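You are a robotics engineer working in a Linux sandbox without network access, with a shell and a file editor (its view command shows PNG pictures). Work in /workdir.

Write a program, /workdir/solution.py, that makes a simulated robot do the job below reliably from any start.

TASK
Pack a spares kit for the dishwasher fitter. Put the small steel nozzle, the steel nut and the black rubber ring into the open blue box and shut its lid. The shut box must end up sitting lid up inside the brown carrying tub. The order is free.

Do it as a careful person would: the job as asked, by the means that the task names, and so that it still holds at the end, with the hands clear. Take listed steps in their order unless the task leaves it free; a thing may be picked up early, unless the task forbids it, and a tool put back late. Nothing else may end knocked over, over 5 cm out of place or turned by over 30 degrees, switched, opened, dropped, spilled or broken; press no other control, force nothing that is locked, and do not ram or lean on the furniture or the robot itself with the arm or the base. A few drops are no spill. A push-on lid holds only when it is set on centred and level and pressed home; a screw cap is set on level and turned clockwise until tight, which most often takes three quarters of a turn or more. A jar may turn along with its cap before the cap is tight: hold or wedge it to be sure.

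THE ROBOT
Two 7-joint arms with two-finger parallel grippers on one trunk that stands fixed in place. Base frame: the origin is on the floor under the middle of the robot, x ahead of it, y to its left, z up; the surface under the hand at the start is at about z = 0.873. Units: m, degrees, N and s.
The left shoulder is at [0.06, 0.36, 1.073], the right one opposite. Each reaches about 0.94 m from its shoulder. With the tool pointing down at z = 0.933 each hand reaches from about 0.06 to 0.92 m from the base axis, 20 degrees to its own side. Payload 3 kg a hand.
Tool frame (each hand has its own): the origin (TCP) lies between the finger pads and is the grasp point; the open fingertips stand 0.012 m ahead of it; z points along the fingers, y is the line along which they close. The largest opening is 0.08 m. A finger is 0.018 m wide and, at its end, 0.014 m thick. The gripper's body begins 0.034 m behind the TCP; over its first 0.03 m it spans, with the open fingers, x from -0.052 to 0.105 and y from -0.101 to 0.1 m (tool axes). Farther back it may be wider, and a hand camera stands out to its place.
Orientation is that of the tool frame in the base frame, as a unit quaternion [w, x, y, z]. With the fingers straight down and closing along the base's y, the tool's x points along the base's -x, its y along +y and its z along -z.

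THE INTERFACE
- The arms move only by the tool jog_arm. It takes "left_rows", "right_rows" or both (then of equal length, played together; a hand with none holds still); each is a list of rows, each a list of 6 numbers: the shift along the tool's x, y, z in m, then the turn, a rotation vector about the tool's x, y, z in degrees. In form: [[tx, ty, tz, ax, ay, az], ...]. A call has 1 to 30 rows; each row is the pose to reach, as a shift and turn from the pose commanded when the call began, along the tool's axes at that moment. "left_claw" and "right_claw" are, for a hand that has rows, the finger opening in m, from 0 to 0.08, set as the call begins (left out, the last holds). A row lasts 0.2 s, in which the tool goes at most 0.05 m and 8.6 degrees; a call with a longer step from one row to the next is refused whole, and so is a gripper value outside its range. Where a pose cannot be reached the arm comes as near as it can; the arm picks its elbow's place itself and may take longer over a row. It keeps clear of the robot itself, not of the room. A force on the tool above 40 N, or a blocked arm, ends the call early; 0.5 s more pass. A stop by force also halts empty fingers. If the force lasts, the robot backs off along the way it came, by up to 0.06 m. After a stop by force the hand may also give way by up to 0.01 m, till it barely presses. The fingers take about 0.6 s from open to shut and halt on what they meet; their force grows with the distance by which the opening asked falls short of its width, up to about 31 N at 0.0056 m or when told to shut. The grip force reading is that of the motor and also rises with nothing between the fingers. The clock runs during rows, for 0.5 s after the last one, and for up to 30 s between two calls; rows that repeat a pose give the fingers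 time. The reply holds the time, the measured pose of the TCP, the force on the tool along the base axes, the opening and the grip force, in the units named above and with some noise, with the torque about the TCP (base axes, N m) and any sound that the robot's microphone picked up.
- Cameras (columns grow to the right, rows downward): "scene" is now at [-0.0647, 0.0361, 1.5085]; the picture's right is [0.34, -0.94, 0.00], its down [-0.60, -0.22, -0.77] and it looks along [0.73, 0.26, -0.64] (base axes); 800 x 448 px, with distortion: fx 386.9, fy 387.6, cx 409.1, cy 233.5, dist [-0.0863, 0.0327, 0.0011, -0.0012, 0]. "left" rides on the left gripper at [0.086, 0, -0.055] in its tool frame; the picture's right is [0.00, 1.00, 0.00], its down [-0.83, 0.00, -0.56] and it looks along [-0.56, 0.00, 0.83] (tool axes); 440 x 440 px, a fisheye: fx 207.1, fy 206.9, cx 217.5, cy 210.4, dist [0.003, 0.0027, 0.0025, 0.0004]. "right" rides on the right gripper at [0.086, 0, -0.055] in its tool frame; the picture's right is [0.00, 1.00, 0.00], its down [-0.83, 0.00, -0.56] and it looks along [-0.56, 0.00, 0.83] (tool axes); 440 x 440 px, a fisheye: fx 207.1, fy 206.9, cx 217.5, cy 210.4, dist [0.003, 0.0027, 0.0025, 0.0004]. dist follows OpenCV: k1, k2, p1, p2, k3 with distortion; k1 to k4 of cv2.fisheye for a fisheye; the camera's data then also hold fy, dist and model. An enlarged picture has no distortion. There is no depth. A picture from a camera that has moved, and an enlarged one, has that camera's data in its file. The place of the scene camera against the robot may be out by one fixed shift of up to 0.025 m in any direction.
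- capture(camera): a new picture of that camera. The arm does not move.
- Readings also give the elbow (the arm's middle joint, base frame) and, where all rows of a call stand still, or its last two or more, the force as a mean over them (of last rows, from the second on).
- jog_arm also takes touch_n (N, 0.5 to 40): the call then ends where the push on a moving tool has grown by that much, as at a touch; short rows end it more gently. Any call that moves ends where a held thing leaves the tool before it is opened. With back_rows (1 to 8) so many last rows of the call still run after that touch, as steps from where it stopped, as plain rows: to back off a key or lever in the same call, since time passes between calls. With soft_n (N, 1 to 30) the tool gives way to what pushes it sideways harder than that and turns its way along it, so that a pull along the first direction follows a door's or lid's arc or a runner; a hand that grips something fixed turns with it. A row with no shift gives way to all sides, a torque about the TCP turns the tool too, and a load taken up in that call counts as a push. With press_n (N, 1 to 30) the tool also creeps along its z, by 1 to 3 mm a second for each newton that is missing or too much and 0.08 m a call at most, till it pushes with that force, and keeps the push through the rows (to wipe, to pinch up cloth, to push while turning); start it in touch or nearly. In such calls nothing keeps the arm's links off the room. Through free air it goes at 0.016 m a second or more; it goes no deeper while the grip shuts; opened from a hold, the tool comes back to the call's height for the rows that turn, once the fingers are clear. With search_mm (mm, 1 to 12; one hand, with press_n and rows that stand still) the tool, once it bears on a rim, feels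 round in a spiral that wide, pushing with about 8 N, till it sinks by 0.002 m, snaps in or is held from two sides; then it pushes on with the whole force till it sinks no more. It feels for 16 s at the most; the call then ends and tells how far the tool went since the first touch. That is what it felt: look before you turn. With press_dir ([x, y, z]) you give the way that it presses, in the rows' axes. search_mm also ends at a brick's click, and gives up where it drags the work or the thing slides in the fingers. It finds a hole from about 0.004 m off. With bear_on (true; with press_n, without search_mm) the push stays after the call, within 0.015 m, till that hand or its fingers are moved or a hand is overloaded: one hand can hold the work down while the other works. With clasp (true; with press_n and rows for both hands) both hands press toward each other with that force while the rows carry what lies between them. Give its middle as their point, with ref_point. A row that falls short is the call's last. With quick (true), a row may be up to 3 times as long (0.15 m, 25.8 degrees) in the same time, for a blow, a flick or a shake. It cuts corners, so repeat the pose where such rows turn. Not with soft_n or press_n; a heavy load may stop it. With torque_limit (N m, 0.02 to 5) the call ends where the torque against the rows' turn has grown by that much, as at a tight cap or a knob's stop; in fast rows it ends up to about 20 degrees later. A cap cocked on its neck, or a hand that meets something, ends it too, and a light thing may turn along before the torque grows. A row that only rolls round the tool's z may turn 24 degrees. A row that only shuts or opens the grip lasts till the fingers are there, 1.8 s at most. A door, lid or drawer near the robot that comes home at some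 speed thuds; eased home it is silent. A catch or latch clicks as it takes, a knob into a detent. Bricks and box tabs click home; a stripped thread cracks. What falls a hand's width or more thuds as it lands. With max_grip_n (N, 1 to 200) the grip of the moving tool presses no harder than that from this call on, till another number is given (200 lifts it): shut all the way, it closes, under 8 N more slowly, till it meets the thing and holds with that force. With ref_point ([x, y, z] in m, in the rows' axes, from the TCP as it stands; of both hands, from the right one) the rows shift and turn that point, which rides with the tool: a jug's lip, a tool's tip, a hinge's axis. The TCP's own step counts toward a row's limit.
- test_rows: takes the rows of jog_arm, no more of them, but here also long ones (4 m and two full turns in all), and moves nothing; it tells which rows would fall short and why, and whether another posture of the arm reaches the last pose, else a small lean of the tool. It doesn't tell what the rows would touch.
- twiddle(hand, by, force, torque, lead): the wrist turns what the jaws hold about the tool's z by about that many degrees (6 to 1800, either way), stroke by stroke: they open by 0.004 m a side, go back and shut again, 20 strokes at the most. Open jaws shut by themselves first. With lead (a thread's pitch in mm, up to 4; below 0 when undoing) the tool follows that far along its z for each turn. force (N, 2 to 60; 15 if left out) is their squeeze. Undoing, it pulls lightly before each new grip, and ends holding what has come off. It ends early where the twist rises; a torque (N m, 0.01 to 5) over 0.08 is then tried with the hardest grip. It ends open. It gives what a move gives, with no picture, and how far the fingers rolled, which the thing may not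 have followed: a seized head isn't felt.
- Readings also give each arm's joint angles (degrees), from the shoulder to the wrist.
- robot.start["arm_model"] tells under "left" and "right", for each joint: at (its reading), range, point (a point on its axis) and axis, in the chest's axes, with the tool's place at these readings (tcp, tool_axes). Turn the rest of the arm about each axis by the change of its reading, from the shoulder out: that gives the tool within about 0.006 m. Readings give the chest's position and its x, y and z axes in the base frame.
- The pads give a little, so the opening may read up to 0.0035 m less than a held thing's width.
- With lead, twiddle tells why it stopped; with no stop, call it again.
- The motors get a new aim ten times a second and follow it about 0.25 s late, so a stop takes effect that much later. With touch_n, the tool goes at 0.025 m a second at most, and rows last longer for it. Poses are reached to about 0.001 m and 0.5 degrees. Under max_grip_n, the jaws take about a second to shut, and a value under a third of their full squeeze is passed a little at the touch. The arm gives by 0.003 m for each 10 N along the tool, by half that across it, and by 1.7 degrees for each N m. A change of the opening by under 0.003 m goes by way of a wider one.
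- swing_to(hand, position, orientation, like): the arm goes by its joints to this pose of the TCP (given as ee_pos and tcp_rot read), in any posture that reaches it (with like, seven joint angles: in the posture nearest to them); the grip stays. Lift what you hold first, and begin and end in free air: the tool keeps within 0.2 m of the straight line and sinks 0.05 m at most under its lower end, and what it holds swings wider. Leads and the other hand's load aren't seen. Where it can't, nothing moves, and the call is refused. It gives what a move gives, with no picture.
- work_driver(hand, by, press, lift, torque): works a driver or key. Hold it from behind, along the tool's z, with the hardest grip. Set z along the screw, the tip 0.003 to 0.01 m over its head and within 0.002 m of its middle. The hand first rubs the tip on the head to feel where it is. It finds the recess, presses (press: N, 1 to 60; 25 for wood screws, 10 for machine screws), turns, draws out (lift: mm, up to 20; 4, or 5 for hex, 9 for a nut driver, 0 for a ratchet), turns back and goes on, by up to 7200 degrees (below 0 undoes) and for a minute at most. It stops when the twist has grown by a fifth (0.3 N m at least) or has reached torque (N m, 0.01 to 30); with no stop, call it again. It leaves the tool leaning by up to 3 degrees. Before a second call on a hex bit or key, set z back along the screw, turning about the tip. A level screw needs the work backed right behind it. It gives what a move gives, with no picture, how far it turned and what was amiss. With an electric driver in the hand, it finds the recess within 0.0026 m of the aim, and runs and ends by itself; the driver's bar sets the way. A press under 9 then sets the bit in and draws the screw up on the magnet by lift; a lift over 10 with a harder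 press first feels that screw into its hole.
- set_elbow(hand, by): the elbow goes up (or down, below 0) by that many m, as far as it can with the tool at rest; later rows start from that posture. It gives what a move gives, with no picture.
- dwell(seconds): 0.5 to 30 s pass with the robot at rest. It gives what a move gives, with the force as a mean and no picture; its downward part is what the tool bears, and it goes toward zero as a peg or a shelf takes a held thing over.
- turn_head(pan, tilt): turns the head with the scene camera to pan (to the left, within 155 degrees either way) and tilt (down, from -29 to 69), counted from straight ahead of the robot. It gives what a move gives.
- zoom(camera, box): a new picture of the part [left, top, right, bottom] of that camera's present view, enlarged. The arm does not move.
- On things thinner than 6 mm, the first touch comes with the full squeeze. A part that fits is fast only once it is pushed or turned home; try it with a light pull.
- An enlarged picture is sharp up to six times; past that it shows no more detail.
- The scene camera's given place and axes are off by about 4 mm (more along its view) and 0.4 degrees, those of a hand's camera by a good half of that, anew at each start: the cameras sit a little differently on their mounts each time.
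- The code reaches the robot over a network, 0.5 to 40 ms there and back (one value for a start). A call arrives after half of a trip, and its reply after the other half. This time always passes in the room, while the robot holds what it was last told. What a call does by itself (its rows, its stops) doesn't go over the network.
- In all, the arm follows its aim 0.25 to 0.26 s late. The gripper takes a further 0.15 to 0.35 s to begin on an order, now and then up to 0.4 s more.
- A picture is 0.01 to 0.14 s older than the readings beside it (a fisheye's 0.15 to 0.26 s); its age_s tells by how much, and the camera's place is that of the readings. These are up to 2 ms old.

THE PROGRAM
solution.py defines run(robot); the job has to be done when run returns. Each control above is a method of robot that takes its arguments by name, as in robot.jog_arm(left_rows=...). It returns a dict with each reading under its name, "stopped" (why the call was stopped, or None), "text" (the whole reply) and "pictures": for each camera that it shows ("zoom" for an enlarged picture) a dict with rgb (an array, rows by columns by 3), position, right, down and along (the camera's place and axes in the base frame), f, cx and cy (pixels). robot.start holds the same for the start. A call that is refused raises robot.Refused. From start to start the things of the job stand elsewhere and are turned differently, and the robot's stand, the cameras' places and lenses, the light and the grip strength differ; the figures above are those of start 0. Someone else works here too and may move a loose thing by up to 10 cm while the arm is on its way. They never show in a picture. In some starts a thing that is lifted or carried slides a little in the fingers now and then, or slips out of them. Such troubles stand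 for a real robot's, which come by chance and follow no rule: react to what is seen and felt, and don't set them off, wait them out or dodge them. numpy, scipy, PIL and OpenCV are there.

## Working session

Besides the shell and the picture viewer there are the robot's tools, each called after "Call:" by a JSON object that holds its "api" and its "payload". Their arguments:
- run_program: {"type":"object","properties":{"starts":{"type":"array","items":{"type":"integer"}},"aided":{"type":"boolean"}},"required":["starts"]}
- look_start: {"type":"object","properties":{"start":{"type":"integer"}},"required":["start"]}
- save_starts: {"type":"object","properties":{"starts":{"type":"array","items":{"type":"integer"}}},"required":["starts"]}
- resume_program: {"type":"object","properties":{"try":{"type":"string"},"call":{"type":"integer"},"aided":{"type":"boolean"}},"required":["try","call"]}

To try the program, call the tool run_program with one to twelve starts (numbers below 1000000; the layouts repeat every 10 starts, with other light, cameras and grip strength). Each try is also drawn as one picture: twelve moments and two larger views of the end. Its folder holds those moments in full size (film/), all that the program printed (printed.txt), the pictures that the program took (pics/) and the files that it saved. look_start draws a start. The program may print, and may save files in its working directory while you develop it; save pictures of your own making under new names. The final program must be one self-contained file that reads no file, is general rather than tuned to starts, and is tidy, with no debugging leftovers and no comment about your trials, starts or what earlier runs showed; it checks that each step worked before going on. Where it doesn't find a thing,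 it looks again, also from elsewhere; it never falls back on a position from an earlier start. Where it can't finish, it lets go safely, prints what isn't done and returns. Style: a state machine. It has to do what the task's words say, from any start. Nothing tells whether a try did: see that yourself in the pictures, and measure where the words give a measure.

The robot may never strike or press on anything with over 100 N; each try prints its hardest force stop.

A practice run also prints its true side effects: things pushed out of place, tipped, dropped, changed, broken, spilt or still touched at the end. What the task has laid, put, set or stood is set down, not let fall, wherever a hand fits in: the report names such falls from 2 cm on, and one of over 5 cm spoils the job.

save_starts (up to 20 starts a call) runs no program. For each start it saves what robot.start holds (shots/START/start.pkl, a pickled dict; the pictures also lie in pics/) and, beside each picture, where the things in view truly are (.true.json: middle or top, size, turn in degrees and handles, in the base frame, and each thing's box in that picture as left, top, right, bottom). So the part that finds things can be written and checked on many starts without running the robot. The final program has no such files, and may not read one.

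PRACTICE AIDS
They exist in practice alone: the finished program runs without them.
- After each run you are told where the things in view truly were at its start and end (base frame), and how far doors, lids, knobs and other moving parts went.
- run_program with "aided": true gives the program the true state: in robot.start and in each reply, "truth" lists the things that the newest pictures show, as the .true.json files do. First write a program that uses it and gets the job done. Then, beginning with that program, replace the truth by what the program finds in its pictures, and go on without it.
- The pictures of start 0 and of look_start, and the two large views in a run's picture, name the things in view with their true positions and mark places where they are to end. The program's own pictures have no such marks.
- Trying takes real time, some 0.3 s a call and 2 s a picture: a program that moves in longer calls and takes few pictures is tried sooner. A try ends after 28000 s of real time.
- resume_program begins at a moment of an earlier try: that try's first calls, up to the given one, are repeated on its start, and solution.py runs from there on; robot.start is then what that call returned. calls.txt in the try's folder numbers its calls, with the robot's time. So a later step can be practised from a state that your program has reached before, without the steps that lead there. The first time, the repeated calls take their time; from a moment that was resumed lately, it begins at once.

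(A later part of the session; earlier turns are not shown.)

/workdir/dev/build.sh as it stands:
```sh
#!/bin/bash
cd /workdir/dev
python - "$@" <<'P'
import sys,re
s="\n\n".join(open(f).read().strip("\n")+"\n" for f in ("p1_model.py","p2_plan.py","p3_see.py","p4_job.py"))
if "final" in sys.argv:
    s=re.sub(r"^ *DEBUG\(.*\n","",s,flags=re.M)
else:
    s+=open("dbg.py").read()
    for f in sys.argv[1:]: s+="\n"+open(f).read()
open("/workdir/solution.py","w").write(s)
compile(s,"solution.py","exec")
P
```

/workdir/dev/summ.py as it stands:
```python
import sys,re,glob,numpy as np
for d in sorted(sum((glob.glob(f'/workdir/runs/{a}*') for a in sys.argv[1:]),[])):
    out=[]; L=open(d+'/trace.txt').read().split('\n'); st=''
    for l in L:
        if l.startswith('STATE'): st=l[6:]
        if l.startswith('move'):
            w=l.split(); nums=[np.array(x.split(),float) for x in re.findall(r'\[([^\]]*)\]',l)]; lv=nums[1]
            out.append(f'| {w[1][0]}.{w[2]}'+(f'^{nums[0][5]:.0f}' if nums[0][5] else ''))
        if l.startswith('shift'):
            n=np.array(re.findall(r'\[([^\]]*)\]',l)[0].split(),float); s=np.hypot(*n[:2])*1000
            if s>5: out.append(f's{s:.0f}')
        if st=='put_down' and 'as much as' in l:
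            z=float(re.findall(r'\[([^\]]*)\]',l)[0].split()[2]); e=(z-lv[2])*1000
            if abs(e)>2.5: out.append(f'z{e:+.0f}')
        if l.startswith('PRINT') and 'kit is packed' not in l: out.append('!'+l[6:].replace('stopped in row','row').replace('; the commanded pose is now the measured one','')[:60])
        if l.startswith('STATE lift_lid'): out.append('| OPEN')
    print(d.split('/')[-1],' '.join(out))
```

```bash
cd /workdir; python dev/summ.py 035; sed -n 1,140p runs/035_start23/trace.txt | cut -c1-230 | sed -n 55,125p
```

```text
035_start20 | l.box s5 !carry: injected | r.box z+3 | l.ring !grip: row 4 (left hand): the held thing left the tool | l.ring | r.nut | l.nozzle s6 !carry: injected | l.box
035_start21 | r.ring^-12 | r.nut^12 | r.nozzle^-12 !carry: injected | r.nozzle^-12 | r.box !carry: injected | l.box s7 !inspect: a part that was set down is not to be seen in the b !The nozzle was set down in the box, but couldn't be made out
035_start22 | r.ring | r.nut | l.nozzle !carry: injected | l.nozzle s5 | l.box !carry: injected | l.box z+3 z+3 !inspect: the box or its lid is not where it should be | OPEN
035_start23 | r.ring^-12 | r.nut^-12 !grip: row 10 (right hand): the force on the tool passed its  | r.nut^12 | r.nozzle^-12 !carry: injected | r.box !carry: injected | OPEN !lift_lid: no free way was found to open the lid | OPEN !lift_lid: no free way was found to open the lid | OPEN !lift_lid: no free way was found to open the lid !Not done: the box is not in the tub; the lid is not pressed 
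035_start25 | r.ring^12 !carry: row 5 (right hand): the held thing left the tool | r.ring^-12 s5 !grip: row 5 (right hand): the held thing left the tool | r.ring^12 | r.nut^12 | r.nozzle !carry: injected | r.box^-12 s7 !carry: injected
035_start26 | r.ring^12 | r.nut^12 | r.nozzle^-12 !carry: injected | r.nozzle^-12 | r.box !carry: injected | OPEN | r.box s5 z+3 !inspect: the box or its lid is not where it should be
035_start27 | r.ring | r.nut s6 z+5 | r.nozzle !carry: injected | l.box^-12 !carry: injected | l.box | l.box^-12
035_start28 | r.ring^12 | r.nut^12 | r.nozzle^-12 !carry: injected | r.nozzle^-12 z+7 | r.box !carry: injected
   36 74.800 r [0.586 -0.403 0.947 104.9 -0.141 -11.7] F [0.6, -0.1, 0.3] w 0.035 2.400  
STATE carry
   37 79.200 r [0.722 -0.103 0.953 109.1 0.130 -12.4] F [0.5, 0.0, -0.4] w 0.035 2.300  
   38 80.200 r [0.720 -0.104 0.951 109.7 0.085 -11.9] F [1.0, 0.1, -1.1] w 0.035 2.000  
   39 capture 
box 0.036 [0.682 -0.116 0.873 43.7] 105.000
STATE put_down
   40 81.700 r [0.721 -0.107 0.951 108.7 0.094 -11.9] F [0.1, 0.8, 0.3] w 0.035 2.100  
   41 85.200 r [0.717 -0.097 0.899 108.6 -0.317 -12.0] F [0.7, -0.5, -0.1] w 0.035 2.300  
   42 87.300 r [0.719 -0.096 0.894 108.7 0.160 -12.0] F [-0.4, 0.2, 0.3] w 0.035 1.800  
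   43 88.000 r [0.719 -0.096 0.896 108.7 0.160 -12.0] F [-0.4, 0.3, 0.7] w 0.035 1.900  
   44 90.300 r [0.718 -0.095 0.896 108.7 0.160 -12.0] F [0.8, 0.5, 0.1] w 0.058 0.100  
   45 91.800 r [0.724 -0.106 0.955 108.7 0.160 -12.0] F [0.7, -0.9, 0.3] w 0.058 0.100  
STATE inspect
   46 95.200 r [0.679 -0.081 1.240 89.8 0.000 -0.162] F [0.3, 0.9, -0.1] w 0.058 0.000  
   47 capture 
box 0.021 [0.681 -0.115 0.873 44.1] 105.000
   48 zoom [149, 43, 281, 175]
tile [0.681 -0.115 0.877] ring 0.827 [0.715 -0.095] nut 0.670 [0.715 -0.095]
STATE choose
STATE reach
move right nut [0.449 -0.109 0.888 -15.0 0.000 -12.0] [0.652 -0.157 0.892 134.1 0.000 -12.0] True
   49 101.800 r [0.436 -0.110 1.097 -14.8 -0.282 -12.1] F [-0.5, -0.2, -0.3] w 0.048 0.000  
   50 108.300 r [0.438 -0.106 0.947 -14.8 0.155 -11.9] F [0.1, -0.1, -0.3] w 0.048 0.100  
   51 109.000 r [0.437 -0.105 0.947 -15.3 -0.235 -12.1] F [-0.1, 0.8, -0.4] w 0.048 0.200  
   52 capture 
   53 zoom [117, 99, 290, 273]
near nut 0.479 [0.453 -0.109]
shift [0.003 0.000 0.000 0.000 0.000 0.000] [0.018]
STATE grip
   54 110.500 r [0.440 -0.106 0.947 -14.8 0.253 -11.8] F [-0.1, -0.1, -0.3] w 0.048 0.000  
   55 113.600 r [0.452 -0.109 0.892 -15.3 -0.347 -12.1] F [-0.3, -0.4, 0.5] w 0.048 0.100  
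   56 116.100 r [0.453 -0.110 0.887 -15.1 0.122 -12.3] F [0.0, -0.5, 0.4] w 0.048 0.200 stopped in row 10 (right hand): the force on the tool passed its limit at 40 N (the readings are fro 
PRINT grip: stopped in row 10 (right hand): the force on the tool passed its limit at 40 N (the readings are from after the stop); the commanded pose is now the measured one
STATE recover
   57 119.200 r [0.441 -0.107 0.945 -15.1 0.122 -12.3] F [-0.2, 0.9, 0.6] w 0.048 0.100  
   58 124.300 r [0.290 -0.519 1.271 -0.000 0.115 0.229] F [-0.2, 0.1, 0.2] w 0.048 0.100  
   59 126.200 r [0.290 -0.519 1.271 -0.000 0.115 0.229] F [-0.3, 0.3, -0.1] w 0.030 0.000  
STATE survey
   60 128.800 l [0.561 0.361 1.238 -0.000 0.000 0.000] F [0.1, -0.1, 0.2] w 0.080 0.100  
   61 capture 
   62 131.400 l [0.597 0.080 1.241 0.000 0.000 0.000] F [-0.1, -0.5, -0.5] w 0.080 0.100  
   63 capture 
   64 135.100 l [0.291 0.520 1.273 0.000 0.000 0.000] F [-0.2, 0.4, 0.3] w 0.080 0.100  
   65 set_elbow 
   66 139.200 r [0.481 -0.162 1.240 -0.000 -0.115 -0.229] F [-0.1, 0.4, -0.6] w 0.030 0.200  
   67 capture 
   68 141.800 r [0.598 -0.419 1.241 -0.115 -0.114 -0.115] F [0.6, 0.1, 0.7] w 0.030 0.100  
   69 capture 
tub 0.022 [0.553 0.335 0.873 72.6]
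box 0.029 [0.680 -0.113 0.873 44.1] 105.000 0.341 [0.664 -0.103 0.873 46.8] 0.000
   70 153.800 r [0.560 -0.275 1.239 0.343 0.116 0.343] F [-0.6, -0.7, 0.2] w 0.030 0.000  
   71 capture 
   72 zoom [190, 28, 317, 156]
tile [0.480 -0.200 0.873] ring 0.450 [0.449 -0.110] nut 0.718 [0.449 -0.109] nut~ 0.254 [0.450 -0.111] nozzle~ 0.254 [0.450 -0.111]
   73 zoom [135, 108, 256, 229]
tile [0.660 -0.320 0.873]
   74 zoom [103, 30, 228, 154]
tile [0.480 -0.380 0.873]
   75 zoom [220, 111, 333, 225]
tile [0.660 -0.140 0.873] ring 0.800 [0.715 -0.092] nut 0.594 [0.713 -0.094]
   76 zoom [255, 29, 382, 156]
tile [0.470 -0.050 0.873] ring 0.470 [0.449 -0.110] nut 0.725 [0.450 -0.109] nozzle 0.600 [0.384 -0.005] nut~ 0.191 [0.385 -0.007] nozzle~ 0.191 [0.385 -0.007] nut~ 0.253 [0.450 -0.112] nozzle~ 0.253 [0.450 -0.112]
   77 zoom [71, 88, 182, 200]
tile [0.600 -0.480 0.873] foot 0.666 [0.670 -0.440]
STATE choose
STATE reach
move right nut [0.450 -0.109 0.888 135.0 0.000 12.0] [0.660 -0.163 0.892 -20.9 0.000 12.0] True
   78 165.500 r [0.443 -0.100 1.097 134.7 0.012 12.2] F [-0.1, -0.8, -0.4] w 0.048 0.000  
   79 172.000 r [0.441 -0.099 0.952 135.0 -0.128 12.0] F [1.0, -0.3, 0.5] w 0.048 0.100  
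   80 172.900 r [0.441 -0.100 0.946 135.0 -0.128 12.0] F [-0.6, 0.3, 0.2] w 0.048 0.000  
```

View /workdir/runs/035_start23/film.png

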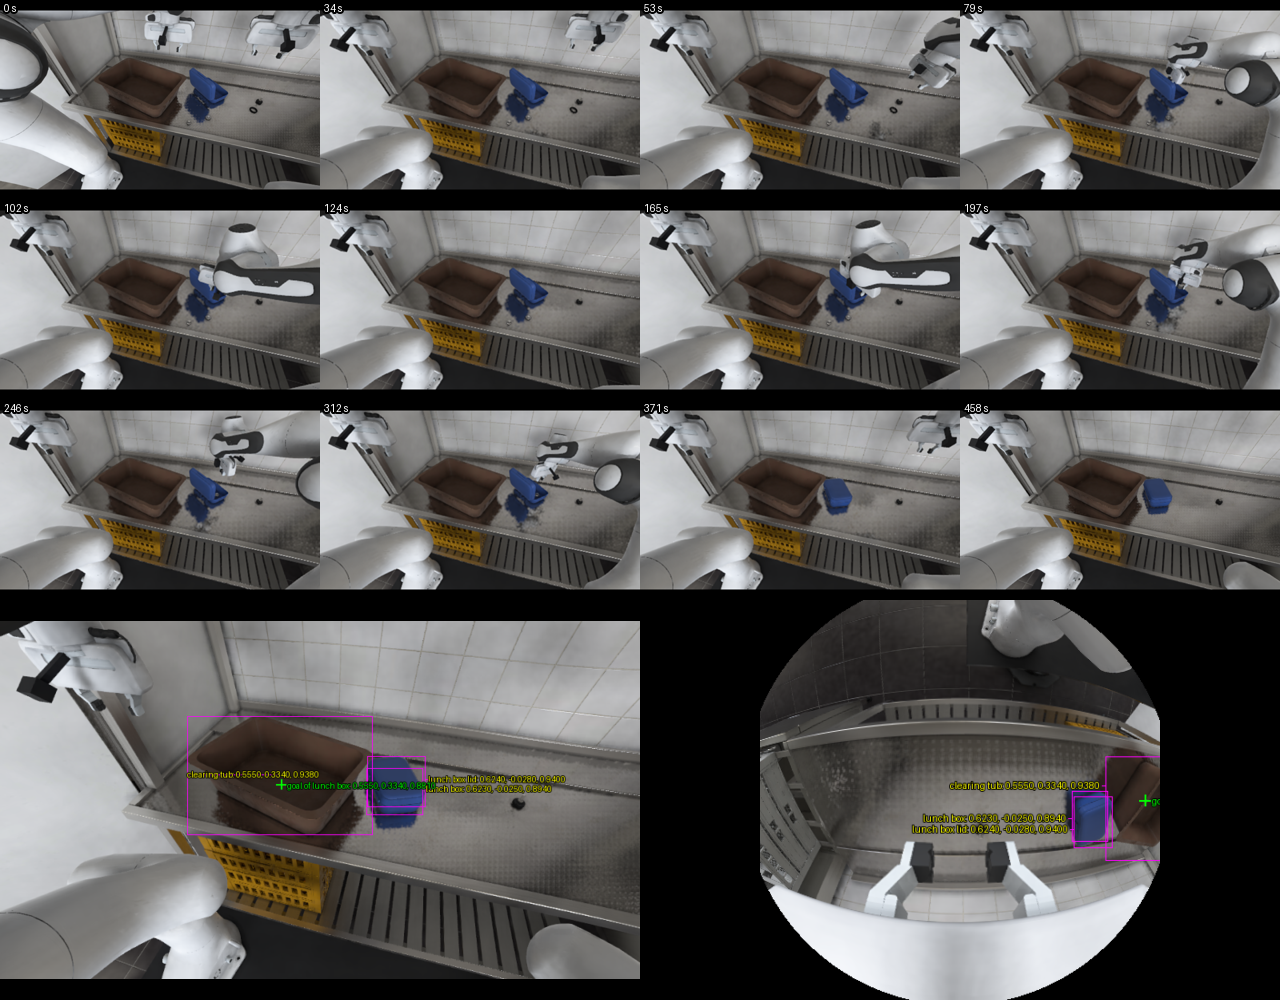

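```bash
cd /workdir; grep -n "STATE\|PRINT\|move" runs/035_start22/trace.txt | tail -32 | cut -c1-200; awk '/^move left box/{c++} c>=2' runs/035_start22/trace.txt | cut -c1-200 | head -40; echo; awk '/^move right box/{c++} c>=2' runs/035_start26/trace.txt | cut -c1-200 | head -36
```

```text
180:STATE carry
185:STATE put_down
192:STATE inspect
198:STATE choose
199:STATE reach
200:move left box [0.658 -0.034 0.903 -67.2 8.5 0.000] [0.675 0.395 0.908 -164.0 8.5 0.000] None
206:STATE grip
212:STATE carry
216:PRINT carry: injected
217:STATE recover
228:STATE survey
257:STATE choose
258:STATE reach
259:move left box [0.666 -0.047 0.903 -64.7 8.5 0.000] [0.694 0.401 0.908 -164.2 8.5 0.000] None
267:STATE grip
273:STATE carry
276:STATE put_down
283:STATE inspect
287:PRINT inspect: the box or its lid is not where it should be
288:STATE recover
290:STATE survey
307:STATE choose
308:STATE lift_lid
322:STATE inspect
329:STATE choose
330:STATE push_lid
336:STATE inspect
341:STATE choose
342:STATE press_lid
350:STATE inspect
355:STATE choose
358:PRINT The kit is packed, shut and in the tub.
move left box [0.666 -0.047 0.903 -64.7 8.5 0.000] [0.694 0.401 0.908 -164.2 8.5 0.000] None
   174 370.900 r [0.288 -0.521 1.271 0.115 0.115 -0.000] F [0.0, -0.2, -1.0] w 0.036 0.000  
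   175 set_elbow 
   176 376.400 l [0.658 -0.048 1.097 -64.3 8.6 -0.036] F [-0.2, -0.1, -0.2] w 0.030 0.000  
   177 382.500 l [0.658 -0.051 0.963 -64.8 8.6 -0.004] F [0.1, 0.2, 1.1] w 0.030 0.100  
   178 capture 
box 0.042 [0.725 -0.021 0.873 295.0] 105.000
shift [-0.000 -0.002 0.000 -0.305 0.000 0.000] [0.010]
STATE grip
   179 384.300 l [0.658 -0.052 0.962 -64.8 8.6 -0.004] F [0.3, -0.4, 0.7] w 0.030 0.000  
   180 387.400 l [0.665 -0.049 0.906 -65.3 8.6 0.034] F [0.0, 0.0, 0.5] w 0.030 0.000  
   181 388.900 l [0.666 -0.049 0.904 -65.3 8.6 0.034] F [1.0, 0.6, 0.5] w 0.030 0.000  
   182 390.800 l [0.666 -0.049 0.903 -64.8 8.2 0.165] F [0.1, -0.5, 1.6] w 0.003 35.100  
   183 392.500 l [0.657 -0.052 0.962 -65.3 8.9 0.129] F [0.9, -0.3, -2.5] w 0.003 35.100  
STATE carry
   184 399.000 l [0.691 0.410 1.062 -163.9 8.6 0.172] F [1.0, -0.3, -3.0] w 0.003 35.400  
   185 403.600 l [0.691 0.410 0.968 -164.3 8.8 -0.282] F [0.3, -1.0, -3.0] w 0.003 35.100  
STATE put_down
   186 404.700 l [0.691 0.410 0.967 -164.3 8.4 0.125] F [0.5, 0.0, -2.4] w 0.003 35.100  
   187 408.200 l [0.694 0.403 0.916 -164.3 8.4 0.125] F [-0.2, -0.1, -2.0] w 0.003 34.900  
   188 410.300 l [0.694 0.402 0.911 -164.3 8.5 -0.250] F [-0.7, 0.3, -2.8] w 0.003 34.900 stopped in row 8 (left hand): the force on the tool changed by as much as was asked; the commanded p 
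   189 412.000 l [0.694 0.402 0.911 -164.3 8.5 -0.365] F [-0.8, 0.7, -3.3] w 0.003 35.300 stopped in row 6 (left hand): the force on the tool changed by as much as was asked; the commanded p 
   190 413.900 l [0.694 0.402 0.911 -164.3 8.5 0.223] F [-0.7, -0.5, 0.4] w 0.030 0.000  
   191 415.400 l [0.691 0.411 0.971 -164.3 8.5 0.223] F [0.2, -0.3, 0.1] w 0.030 0.000  
STATE inspect
   192 420.400 l [0.742 0.276 1.239 -89.8 -0.000 -0.162] F [0.0, 0.7, -0.2] w 0.030 0.200  {'heard': 'click'}
   193 capture 
box 0.726 [0.715 0.339 0.878 197.4] 105.000
PRINT inspect: the box or its lid is not where it should be
STATE recover
   194 422.300 l [0.741 0.276 1.239 -89.8 -0.000 -0.162] F [0.4, 0.2, -0.6] w 0.030 0.100  
STATE survey
   195 425.800 l [0.560 0.359 1.241 0.000 0.000 0.000] F [0.1, 0.4, 0.5] w 0.030 0.000  
   196 capture 
   197 428.400 l [0.600 0.080 1.239 -0.115 0.115 0.000] F [-0.2, -0.2, -0.5] w 0.030 0.100  
   198 capture 
   199 432.100 l [0.289 0.519 1.270 -0.115 0.000 0.000] F [-0.8, 0.0, 0.2] w 0.030 0.100  
   200 set_elbow 
   201 436.100 r [0.480 -0.160 1.240 0.115 0.115 -0.000] F [-0.5, 1.0, 0.4] w 0.036 0.100  
   202 capture 

move right box [0.755 -0.174 0.903 73.1 8.5 0.000] [0.719 0.069 0.908 -3.3 8.5 0.000] None
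   171 390.000 r [0.764 -0.176 1.097 73.0 8.4 -0.220] F [0.3, 0.6, -0.8] w 0.030 0.000  
   172 396.100 r [0.763 -0.178 0.964 73.0 8.4 -0.220] F [-0.7, 0.6, 0.1] w 0.030 0.100  
   173 capture 
box 0.096 [0.674 -0.217 0.873 73.8] 105.000
shift [0.001 0.005 0.000 0.761 0.000 0.000] [0.008]
STATE grip
   174 397.900 r [0.765 -0.172 0.962 73.9 8.6 0.400] F [-0.6, 0.0, 0.5] w 0.030 0.100  
   175 401.100 r [0.756 -0.169 0.907 73.9 8.9 -0.125] F [0.3, 0.2, 0.0] w 0.030 0.100  
   176 402.800 r [0.755 -0.167 0.903 73.8 8.2 0.177] F [0.2, 0.3, -0.7] w 0.030 0.100  
   177 404.700 r [0.755 -0.168 0.904 74.3 8.6 0.122] F [-0.1, -2.0, 0.7] w 0.011 24.000  
   178 406.200 r [0.764 -0.172 0.961 74.1 7.6 -0.573] F [-0.3, -1.9, -3.3] w 0.010 23.500  
STATE carry
   179 411.400 r [0.722 0.062 1.063 -3.7 7.9 0.832] F [0.1, -0.9, -2.5] w 0.007 23.700  
   180 416.100 r [0.719 0.058 0.967 -3.4 9.0 -0.422] F [-1.1, 0.0, -2.8] w 0.007 23.700  
STATE put_down
   181 417.200 r [0.719 0.060 0.968 -3.5 8.3 0.135] F [-1.0, -0.5, -2.8] w 0.006 24.000  
   182 420.800 r [0.719 0.067 0.917 -3.7 9.2 0.760] F [1.4, 0.8, 0.7] w 0.006 24.400  
   183 423.100 r [0.719 0.068 0.911 -3.2 9.6 0.727] F [-1.0, 0.2, 0.2] w 0.006 24.400 stopped in row 9 (right hand): the force on the tool changed by as much as was asked; the commanded  
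   184 424.800 r [0.720 0.069 0.909 -2.7 8.5 -0.256] F [-1.6, -0.3, 4.8] w 0.006 24.000  
   185 427.500 r [0.720 0.068 0.910 -2.6 9.2 -0.133] F [-0.1, 0.0, -0.4] w 0.030 0.100  
   186 429.100 r [0.719 0.059 0.966 -3.0 7.4 -0.953] F [0.2, -1.1, 0.1] w 0.030 0.100  
STATE inspect
   187 434.400 r [0.559 0.109 1.239 89.8 -0.325 0.324] F [-0.5, 0.0, -0.1] w 0.030 0.100  {'heard': 'click'}
   188 capture 
box 0.944 [0.683 0.142 0.878 -1.211] 105.000
PRINT inspect: the box or its lid is not where it should be
STATE recover
   189 436.400 r [0.559 0.109 1.239 89.7 -0.325 0.323] F [-0.3, -0.7, -0.1] w 0.030 0.100  
STATE survey
   190 441.000 r [0.290 -0.519 1.269 0.114 0.115 0.229] F [1.3, 0.3, -0.2] w 0.030 0.100  
   191 set_elbow 
   192 445.000 l [0.561 0.361 1.239 0.000 0.000 0.000] F [0.2, 0.0, 0.7] w 0.080 0.100  
   193 capture 
   194 447.600 l [0.598 0.076 1.240 -0.000 0.000 0.000] F [0.8, -1.1, -0.2] w 0.080 0.100  
   195 capture 
```

```bash
cd /workdir; for f in $(grep -l "left the tool" runs/*/trace.txt); do awk -v f=$f '/^move/{m=$3} /^STATE/{s=$2} /left the tool/ && !/PRINT/{print f, m, s, $0}' $f; done | cut -c1-170 | sed 's/runs\///; s/\/trace.txt//'; ls runs | wc -l
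```

```text
017_start20   67 93.0 left [0.5956, 0.2819, 1.1007] F [1.0, 0.8, 0.0] w 0.0355 0.0 q [9, -2, -1, 117, 0, 65, -48] stopped in row 27 (left hand): the held t
017_start20   INTERRUPTED stopped in row 27 (left hand): the held thing left the tool; the commanded pose is now the measured one
017_start21   62 72.6 right [0.7482, -0.4174, 0.9471] F [0.4, 0.8, 0.1] w 0.033 0.1 q [19, 35, -29, 91, 19, 58, -46] stopped in row 5 (right hand): the hel
017_start21   INTERRUPTED stopped in row 5 (right hand): the held thing left the tool; the commanded pose is now the measured one
019_start34 box carry    36 62.400 r [0.618 -0.121 1.064 66.5 8.8 0.099] F [0.5, 1.0, 0.0] w 0.000 21.000 stopped in row 13 (right hand): the held thing le
019_start39 ring grip    27 52.000 r [0.542 -0.451 0.885 -30.0 0.000 0.000] F [-0.8, 0.6, -0.4] w 0.039 0.700 stopped in row 5 (right hand): the held thing
028_start49      30 117.100 r [0.543 -0.449 0.888 -28.2 0.500 -0.110] F [0.0, -1.0, -0.3] w 0.032 0.000 stopped in row 1 (right hand): the held thing left 
034_start25 box grip    185 424.700 r [0.728 -0.131 0.962 192.0 8.7 -12.0] F [0.0, -0.7, -0.2] w 0.000 26.400 stopped in row 5 (right hand): the held thing
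035_start20 ring grip    102 237.600 l [0.444 -0.270 0.939 -45.4 -0.150 0.061] F [0.0, -0.3, -0.2] w 0.026 0.100 stopped in row 4 (left hand): the held thi
035_start25 ring carry    36 71.900 r [0.599 -0.451 1.003 29.7 -0.213 12.2] F [-0.4, -0.2, -0.1] w 0.033 0.000 stopped in row 5 (right hand): the held thin
035_start25 ring grip    74 156.700 r [0.570 -0.407 0.947 90.0 -0.081 -11.8] F [0.2, -0.3, -0.2] w 0.031 0.000 stopped in row 5 (right hand): the held thin
79
```

```bash
cd /workdir; dev/build.sh; mkdir -p dev/v3a; cp dev/p[1-4]_{model,plan,see,job}.py dev/v3a/ 2>/dev/null; ls dev/v3a
```

```text
p1_model.py
p2_plan.py
p3_see.py
p4_job.py
```

Call:
{"api": "run_program", "payload": {"starts": [50,51,52,53,54,55,56,57,58,59,60,61]}}

```text
start 50: the program ran to its end; ended at 716 s after 292 calls; force stops 0; side effects: none; picture: runs/036_start50/film.png
truly, at the start (base frame, m): rinse nozzle middle [0.512, 0.023, 0.885], turned 102.0 degrees; lunch box middle [0.647, -0.067, 0.894], turned 114.0 degrees; wash arm nut middle [0.416, -0.21, 0.881], turned -173.0 degrees; drain seal middle [0.445, -0.27, 0.876], turned 76.0 degrees; clearing tub middle [0.65, 0.35, 0.938], turned -86.0 degrees; lunch box lid middle [0.545, -0.112, 0.983], turned to 105.0 degrees (shut 0.0, open 105.0)
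truly, at the end (base frame, m): rinse nozzle middle [0.633, 0.35, 0.894], turned 79.0 degrees; lunch box middle [0.649, 0.355, 0.899], turned -176.0 degrees; wash arm nut middle [0.589, 0.372, 0.89], turned -129.0 degrees; drain seal middle [0.684, 0.379, 0.885], turned 146.0 degrees; clearing tub middle [0.65, 0.351, 0.938], turned -86.0 degrees; lunch box lid middle [0.649, 0.358, 0.945], turned to -0.0 degrees (shut 0.0, open 105.0)
truly, parts that move: lunch box lid turns from 0 (shut) to 105 (open) degrees: 105 at the start, -0 to 105 on the way, -0 at the end
56 carry: no free way was found for the left hand
102 carry: no free way was found for the left hand
148 carry: no free way was found for the left hand
292 The kit is packed, shut and in the tub.
cpu 165 pics 83

start 51: the program ran to its end; ended at 365 s after 150 calls; force stops 0; side effects: none; picture: runs/036_start51/film.png
truly, at the start (base frame, m): rinse nozzle middle [0.554, -0.099, 0.885], turned -155.0 degrees; lunch box middle [0.744, -0.11, 0.894], turned 53.0 degrees; wash arm nut middle [0.556, -0.351, 0.881], turned -78.0 degrees; drain seal middle [0.748, -0.417, 0.876], turned -98.0 degrees; clearing tub middle [0.634, 0.369, 0.938], turned 179.0 degrees; lunch box lid middle [0.655, -0.043, 0.983], turned to 105.0 degrees (shut 0.0, open 105.0)
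truly, at the end (base frame, m): rinse nozzle middle [0.641, 0.386, 0.894], turned -152.0 degrees; lunch box middle [0.633, 0.366, 0.899], turned -91.0 degrees; wash arm nut middle [0.614, 0.416, 0.89], turned 141.0 degrees; drain seal middle [0.623, 0.328, 0.885], turned -148.0 degrees; clearing tub middle [0.634, 0.369, 0.938], turned 179.0 degrees; lunch box lid middle [0.63, 0.366, 0.945], turned to -0.0 degrees (shut 0.0, open 105.0)
truly, parts that move: lunch box lid turns from 0 (shut) to 105 (open) degrees: 105 at the start, -0 to 105 on the way, -0 at the end
150 The kit is packed, shut and in the tub.
cpu 68 pics 38

start 52: the program ran to its end; ended at 307 s after 137 calls; force stops 0; side effects: none; picture: runs/036_start52/film.png
truly, at the start (base frame, m): rinse nozzle middle [0.47, 0.05, 0.885], turned -171.0 degrees; lunch box middle [0.718, -0.005, 0.894], turned -68.0 degrees; wash arm nut middle [0.538, -0.097, 0.881], turned 72.0 degrees; drain seal middle [0.632, -0.299, 0.876], turned 143.0 degrees; clearing tub middle [0.666, 0.424, 0.938], turned -74.0 degrees; lunch box lid middle [0.821, 0.038, 0.983], turned to 105.0 degrees (shut 0.0, open 105.0)
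truly, at the end (base frame, m): rinse nozzle middle [0.724, 0.336, 0.894], turned 91.0 degrees; lunch box middle [0.694, 0.329, 0.899], turned -164.0 degrees; wash arm nut middle [0.745, 0.367, 0.89], turned -26.0 degrees; drain seal middle [0.656, 0.328, 0.885], turned 49.0 degrees; clearing tub middle [0.666, 0.424, 0.938], turned -74.0 degrees; lunch box lid middle [0.694, 0.331, 0.945], turned to -0.0 degrees (shut 0.0, open 105.0)
truly, parts that move: lunch box lid turns from 0 (shut) to 105 (open) degrees: 105 at the start, -0 to 105 on the way, -0 at the end
137 The kit is packed, shut and in the tub.
cpu 62 pics 40

start 53: the program ran to its end; ended at 316 s after 133 calls; force stops 0; side effects: none; picture: runs/036_start53/film.png
truly, at the start (base frame, m): rinse nozzle middle [0.388, -0.007, 0.885], turned -129.0 degrees; lunch box middle [0.685, -0.115, 0.894], turned 44.0 degrees; wash arm nut middle [0.453, -0.111, 0.881], turned 1.0 degrees; drain seal middle [0.586, -0.39, 0.876], turned 72.0 degrees; clearing tub middle [0.555, 0.333, 0.938], turned -107.0 degrees; lunch box lid middle [0.607, -0.035, 0.983], turned to 105.0 degrees (shut 0.0, open 105.0); levelling foot middle [0.674, -0.444, 0.894], turned -90.0 degrees
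truly, at the end (base frame, m): rinse nozzle middle [0.534, 0.34, 0.894], turned 145.0 degrees; lunch box middle [0.552, 0.334, 0.899], turned -17.0 degrees; wash arm nut middle [0.502, 0.335, 0.89], turned 89.0 degrees; drain seal middle [0.589, 0.312, 0.885], turned 15.0 degrees; clearing tub middle [0.555, 0.333, 0.938], turned -107.0 degrees; lunch box lid middle [0.551, 0.332, 0.945], turned to -0.0 degrees (shut 0.0, open 105.0)
truly, parts that move: lunch box lid turns from 0 (shut) to 105 (open) degrees: 105 at the start, -0 to 105 on the way, -0 at the end
133 The kit is packed, shut and in the tub.
cpu 59 pics 36

start 54: the program ran to its end; ended at 431 s after 186 calls; force stops 0; side effects: none; picture: runs/036_start54/film.png
truly, at the start (base frame, m): rinse nozzle middle [0.547, -0.06, 0.885], turned -16.0 degrees; lunch box middle [0.572, -0.234, 0.894], turned 89.0 degrees; wash arm nut middle [0.494, -0.395, 0.881], turned 139.0 degrees; drain seal middle [0.517, -0.46, 0.876], turned -174.0 degrees; clearing tub middle [0.547, 0.247, 0.938], turned -87.0 degrees; lunch box lid middle [0.46, -0.232, 0.983], turned to 105.0 degrees (shut 0.0, open 105.0)
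truly, at the end (base frame, m): rinse nozzle middle [0.564, 0.253, 0.894], turned -2.0 degrees; lunch box middle [0.542, 0.25, 0.899], turned 3.0 degrees; wash arm nut middle [0.591, 0.238, 0.89], turned -159.0 degrees; drain seal middle [0.498, 0.238, 0.885], turned -121.0 degrees; clearing tub middle [0.547, 0.247, 0.938], turned -87.0 degrees; lunch box lid middle [0.542, 0.247, 0.945], turned to -0.0 degrees (shut 0.0, open 105.0)
truly, parts that move: lunch box lid turns from 0 (shut) to 105 (open) degrees: 105 at the start, -0 to 105 on the way, -0 at the end
186 The kit is packed, shut and in the tub.
cpu 139 pics 62

start 55: the program ran to its end; ended at 322 s after 134 calls; force stops 0; side effects: none; picture: runs/036_start55/film.png
truly, at the start (base frame, m): rinse nozzle middle [0.53, -0.303, 0.885], turned 146.0 degrees; lunch box middle [0.764, -0.236, 0.894], turned 103.0 degrees; wash arm nut middle [0.487, -0.205, 0.881], turned -70.0 degrees; drain seal middle [0.591, -0.456, 0.876], turned -135.0 degrees; clearing tub middle [0.585, 0.318, 0.938], turned -105.0 degrees; lunch box lid middle [0.655, -0.261, 0.983], turned to 105.0 degrees (shut 0.0, open 105.0)
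truly, at the end (base frame, m): rinse nozzle middle [0.554, 0.31, 0.894], turned 32.0 degrees; lunch box middle [0.591, 0.337, 0.899], turned -106.0 degrees; wash arm nut middle [0.565, 0.285, 0.89], turned 83.0 degrees; drain seal middle [0.575, 0.377, 0.885], turned 22.0 degrees; clearing tub middle [0.585, 0.318, 0.938], turned -105.0 degrees; lunch box lid middle [0.589, 0.337, 0.945], turned to -0.0 degrees (shut 0.0, open 105.0)
truly, parts that move: lunch box lid turns from 0 (shut) to 105 (open) degrees: 105 at the start, -0 to 105 on the way, -0 at the end
134 The kit is packed, shut and in the tub.
cpu 56 pics 35

start 56: the program ran to its end; ended at 310 s after 135 calls; force stops 0; side effects: none; picture: runs/036_start56/film.png
truly, at the start (base frame, m): rinse nozzle middle [0.574, -0.425, 0.885], turned 12.0 degrees; lunch box middle [0.685, -0.26, 0.894], turned 84.0 degrees; wash arm nut middle [0.441, -0.189, 0.881], turned 0.0 degrees; drain seal middle [0.807, -0.416, 0.876], turned -78.0 degrees; clearing tub middle [0.655, 0.159, 0.938], turned 86.0 degrees; lunch box lid middle [0.574, -0.248, 0.983], turned to 105.0 degrees (shut 0.0, open 105.0)
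truly, at the end (base frame, m): rinse nozzle middle [0.628, 0.162, 0.894], turned -16.0 degrees; lunch box middle [0.659, 0.158, 0.899], turned -3.0 degrees; wash arm nut middle [0.608, 0.14, 0.89], turned -84.0 degrees; drain seal middle [0.701, 0.149, 0.885], turned -31.0 degrees; clearing tub middle [0.655, 0.159, 0.938], turned 86.0 degrees; lunch box lid middle [0.659, 0.155, 0.945], turned to -0.0 degrees (shut 0.0, open 105.0)
truly, parts that move: lunch box lid turns from 0 (shut) to 105 (open) degrees: 105 at the start, -0 to 105 on the way, -0 at the end
135 The kit is packed, shut and in the tub.
cpu 58 pics 37

start 57: the program ran to its end; ended at 335 s after 142 calls; force stops 0; side effects: none; picture: runs/036_start57/film.png
truly, at the start (base frame, m): rinse nozzle middle [0.558, -0.194, 0.885], turned -78.0 degrees; lunch box middle [0.761, -0.211, 0.894], turned 177.0 degrees; wash arm nut middle [0.414, -0.145, 0.881], turned -167.0 degrees; drain seal middle [0.57, -0.423, 0.876], turned 85.0 degrees; clearing tub middle [0.625, 0.155, 0.938], turned -8.0 degrees; lunch box lid middle [0.755, -0.323, 0.983], turned to 105.0 degrees (shut 0.0, open 105.0)
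truly, at the end (base frame, m): rinse nozzle middle [0.621, 0.154, 0.894], turned -120.0 degrees; lunch box middle [0.65, 0.156, 0.899], turned 171.0 degrees; wash arm nut middle [0.594, 0.186, 0.89], turned -136.0 degrees; drain seal middle [0.69, 0.16, 0.885], turned 47.0 degrees; clearing tub middle [0.625, 0.155, 0.938], turned -8.0 degrees; lunch box lid middle [0.65, 0.158, 0.945], turned to -0.0 degrees (shut 0.0, open 105.0)
truly, parts that move: lunch box lid turns from 0 (shut) to 105 (open) degrees: 105 at the start, -0 to 105 on the way, -0 at the end
142 The kit is packed, shut and in the tub.
cpu 59 pics 39

start 58: the program ran to its end; ended at 297 s after 126 calls; force stops 0; side effects: none; picture: runs/036_start58/film.png
truly, at the start (base frame, m): rinse nozzle middle [0.439, -0.297, 0.885], turned -9.0 degrees; lunch box middle [0.632, -0.222, 0.894], turned 78.0 degrees; wash arm nut middle [0.626, -0.466, 0.881], turned -144.0 degrees; drain seal middle [0.792, -0.39, 0.876], turned 177.0 degrees; clearing tub middle [0.69, 0.2, 0.938], turned -98.0 degrees; lunch box lid middle [0.522, -0.2, 0.983], turned to 105.0 degrees (shut 0.0, open 105.0)
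truly, at the end (base frame, m): rinse nozzle middle [0.7, 0.197, 0.894], turned 8.0 degrees; lunch box middle [0.687, 0.196, 0.899], turned -8.0 degrees; wash arm nut middle [0.73, 0.168, 0.89], turned 126.0 degrees; drain seal middle [0.642, 0.183, 0.885], turned 51.0 degrees; clearing tub middle [0.69, 0.2, 0.938], turned -98.0 degrees; lunch box lid middle [0.687, 0.194, 0.945], turned to -0.0 degrees (shut 0.0, open 105.0)
truly, parts that move: lunch box lid turns from 0 (shut) to 105 (open) degrees: 105 at the start, -0 to 105 on the way, -0 at the end
126 The kit is packed, shut and in the tub.
cpu 51 pics 31

start 59: the program ran to its end; ended at 359 s after 151 calls; force stops 0; side effects: none; picture: runs/036_start59/film.png
truly, at the start (base frame, m): rinse nozzle middle [0.468, -0.004, 0.885], turned -125.0 degrees; lunch box middle [0.668, -0.237, 0.894], turned -145.0 degrees; wash arm nut middle [0.474, -0.185, 0.881], turned 169.0 degrees; drain seal middle [0.543, -0.45, 0.876], turned -25.0 degrees; clearing tub middle [0.537, 0.293, 0.938], turned -89.0 degrees; lunch box lid middle [0.733, -0.328, 0.983], turned to 105.0 degrees (shut 0.0, open 105.0)
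truly, at the end (base frame, m): rinse nozzle middle [0.538, 0.27, 0.894], turned -104.0 degrees; lunch box middle [0.545, 0.293, 0.899], turned 2.0 degrees; wash arm nut middle [0.487, 0.269, 0.89], turned -50.0 degrees; drain seal middle [0.607, 0.29, 0.885], turned -175.0 degrees; clearing tub middle [0.537, 0.293, 0.938], turned -89.0 degrees; lunch box lid middle [0.545, 0.29, 0.945], turned to -0.0 degrees (shut 0.0, open 105.0)
truly, parts that move: lunch box lid turns from 0 (shut) to 105 (open) degrees: 105 at the start, -0 to 105 on the way, -0 at the end
36 put_down: stopped in row 3 (right hand): the held thing left the tool; the commanded pose is now the measured one
151 The kit is packed, shut and in the tub.
cpu 80 pics 42

start 60: the program ran to its end; ended at 502 s after 184 calls; force stops 0; side effects: none; picture: runs/036_start60/film.png
truly, at the start (base frame, m): rinse nozzle middle [0.512, 0.023, 0.885], turned 102.0 degrees; lunch box middle [0.647, -0.067, 0.894], turned 114.0 degrees; wash arm nut middle [0.416, -0.21, 0.881], turned -173.0 degrees; drain seal middle [0.445, -0.27, 0.876], turned 76.0 degrees; clearing tub middle [0.65, 0.35, 0.938], turned -86.0 degrees; lunch box lid middle [0.545, -0.112, 0.983], turned to 105.0 degrees (shut 0.0, open 105.0)
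truly, at the end (base frame, m): rinse nozzle middle [0.512, 0.023, 0.885], turned 102.0 degrees; lunch box middle [0.572, -0.081, 0.894], turned -150.0 degrees; wash arm nut middle [0.416, -0.21, 0.881], turned -173.0 degrees; drain seal middle [0.601, -0.055, 0.88], turned 25.0 degrees; clearing tub middle [0.65, 0.35, 0.938], turned -86.0 degrees; lunch box lid middle [0.607, -0.142, 0.995], turned to 72.3 degrees (shut 0.0, open 105.0)
truly, parts that move: lunch box lid turns from 0 (shut) to 105 (open) degrees: 105 at the start, 62.9 to 105 on the way, 72.3 at the end
32 reach: the box or its lid is not where it should be
79 carry: stopped in row 1 (left hand): the held thing left the tool; the commanded pose is now the measured one
161 inspect: the box or its lid is not where it should be
182 The tub and the box, standing on its base, were not both found.
184 Not done: the nut is not in the box; the nozzle is not in the box; the box is not in the tub; the lid is not pressed shut.
cpu 200 pics 72

start 61: the program ran to its end; ended at 350 s after 150 calls; force stops 0; side effects: none; picture: runs/036_start61/film.png
truly, at the start (base frame, m): rinse nozzle middle [0.554, -0.099, 0.885], turned -155.0 degrees; lunch box middle [0.744, -0.11, 0.894], turned 53.0 degrees; wash arm nut middle [0.556, -0.351, 0.881], turned -78.0 degrees; drain seal middle [0.748, -0.417, 0.876], turned -98.0 degrees; clearing tub middle [0.634, 0.369, 0.938], turned 179.0 degrees; lunch box lid middle [0.655, -0.043, 0.983], turned to 105.0 degrees (shut 0.0, open 105.0)
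truly, at the end (base frame, m): rinse nozzle middle [0.609, 0.41, 0.894], turned 168.0 degrees; lunch box middle [0.639, 0.375, 0.899], turned -90.0 degrees; wash arm nut middle [0.63, 0.428, 0.89], turned -138.0 degrees; drain seal middle [0.633, 0.331, 0.885], turned -148.0 degrees; clearing tub middle [0.634, 0.369, 0.938], turned 179.0 degrees; lunch box lid middle [0.636, 0.375, 0.945], turned to -0.0 degrees (shut 0.0, open 105.0)
truly, parts that move: lunch box lid turns from 0 (shut) to 105 (open) degrees: 105 at the start, -0 to 105 on the way, -0 at the end
150 The kit is packed, shut and in the tub.
cpu 66 pics 38
```

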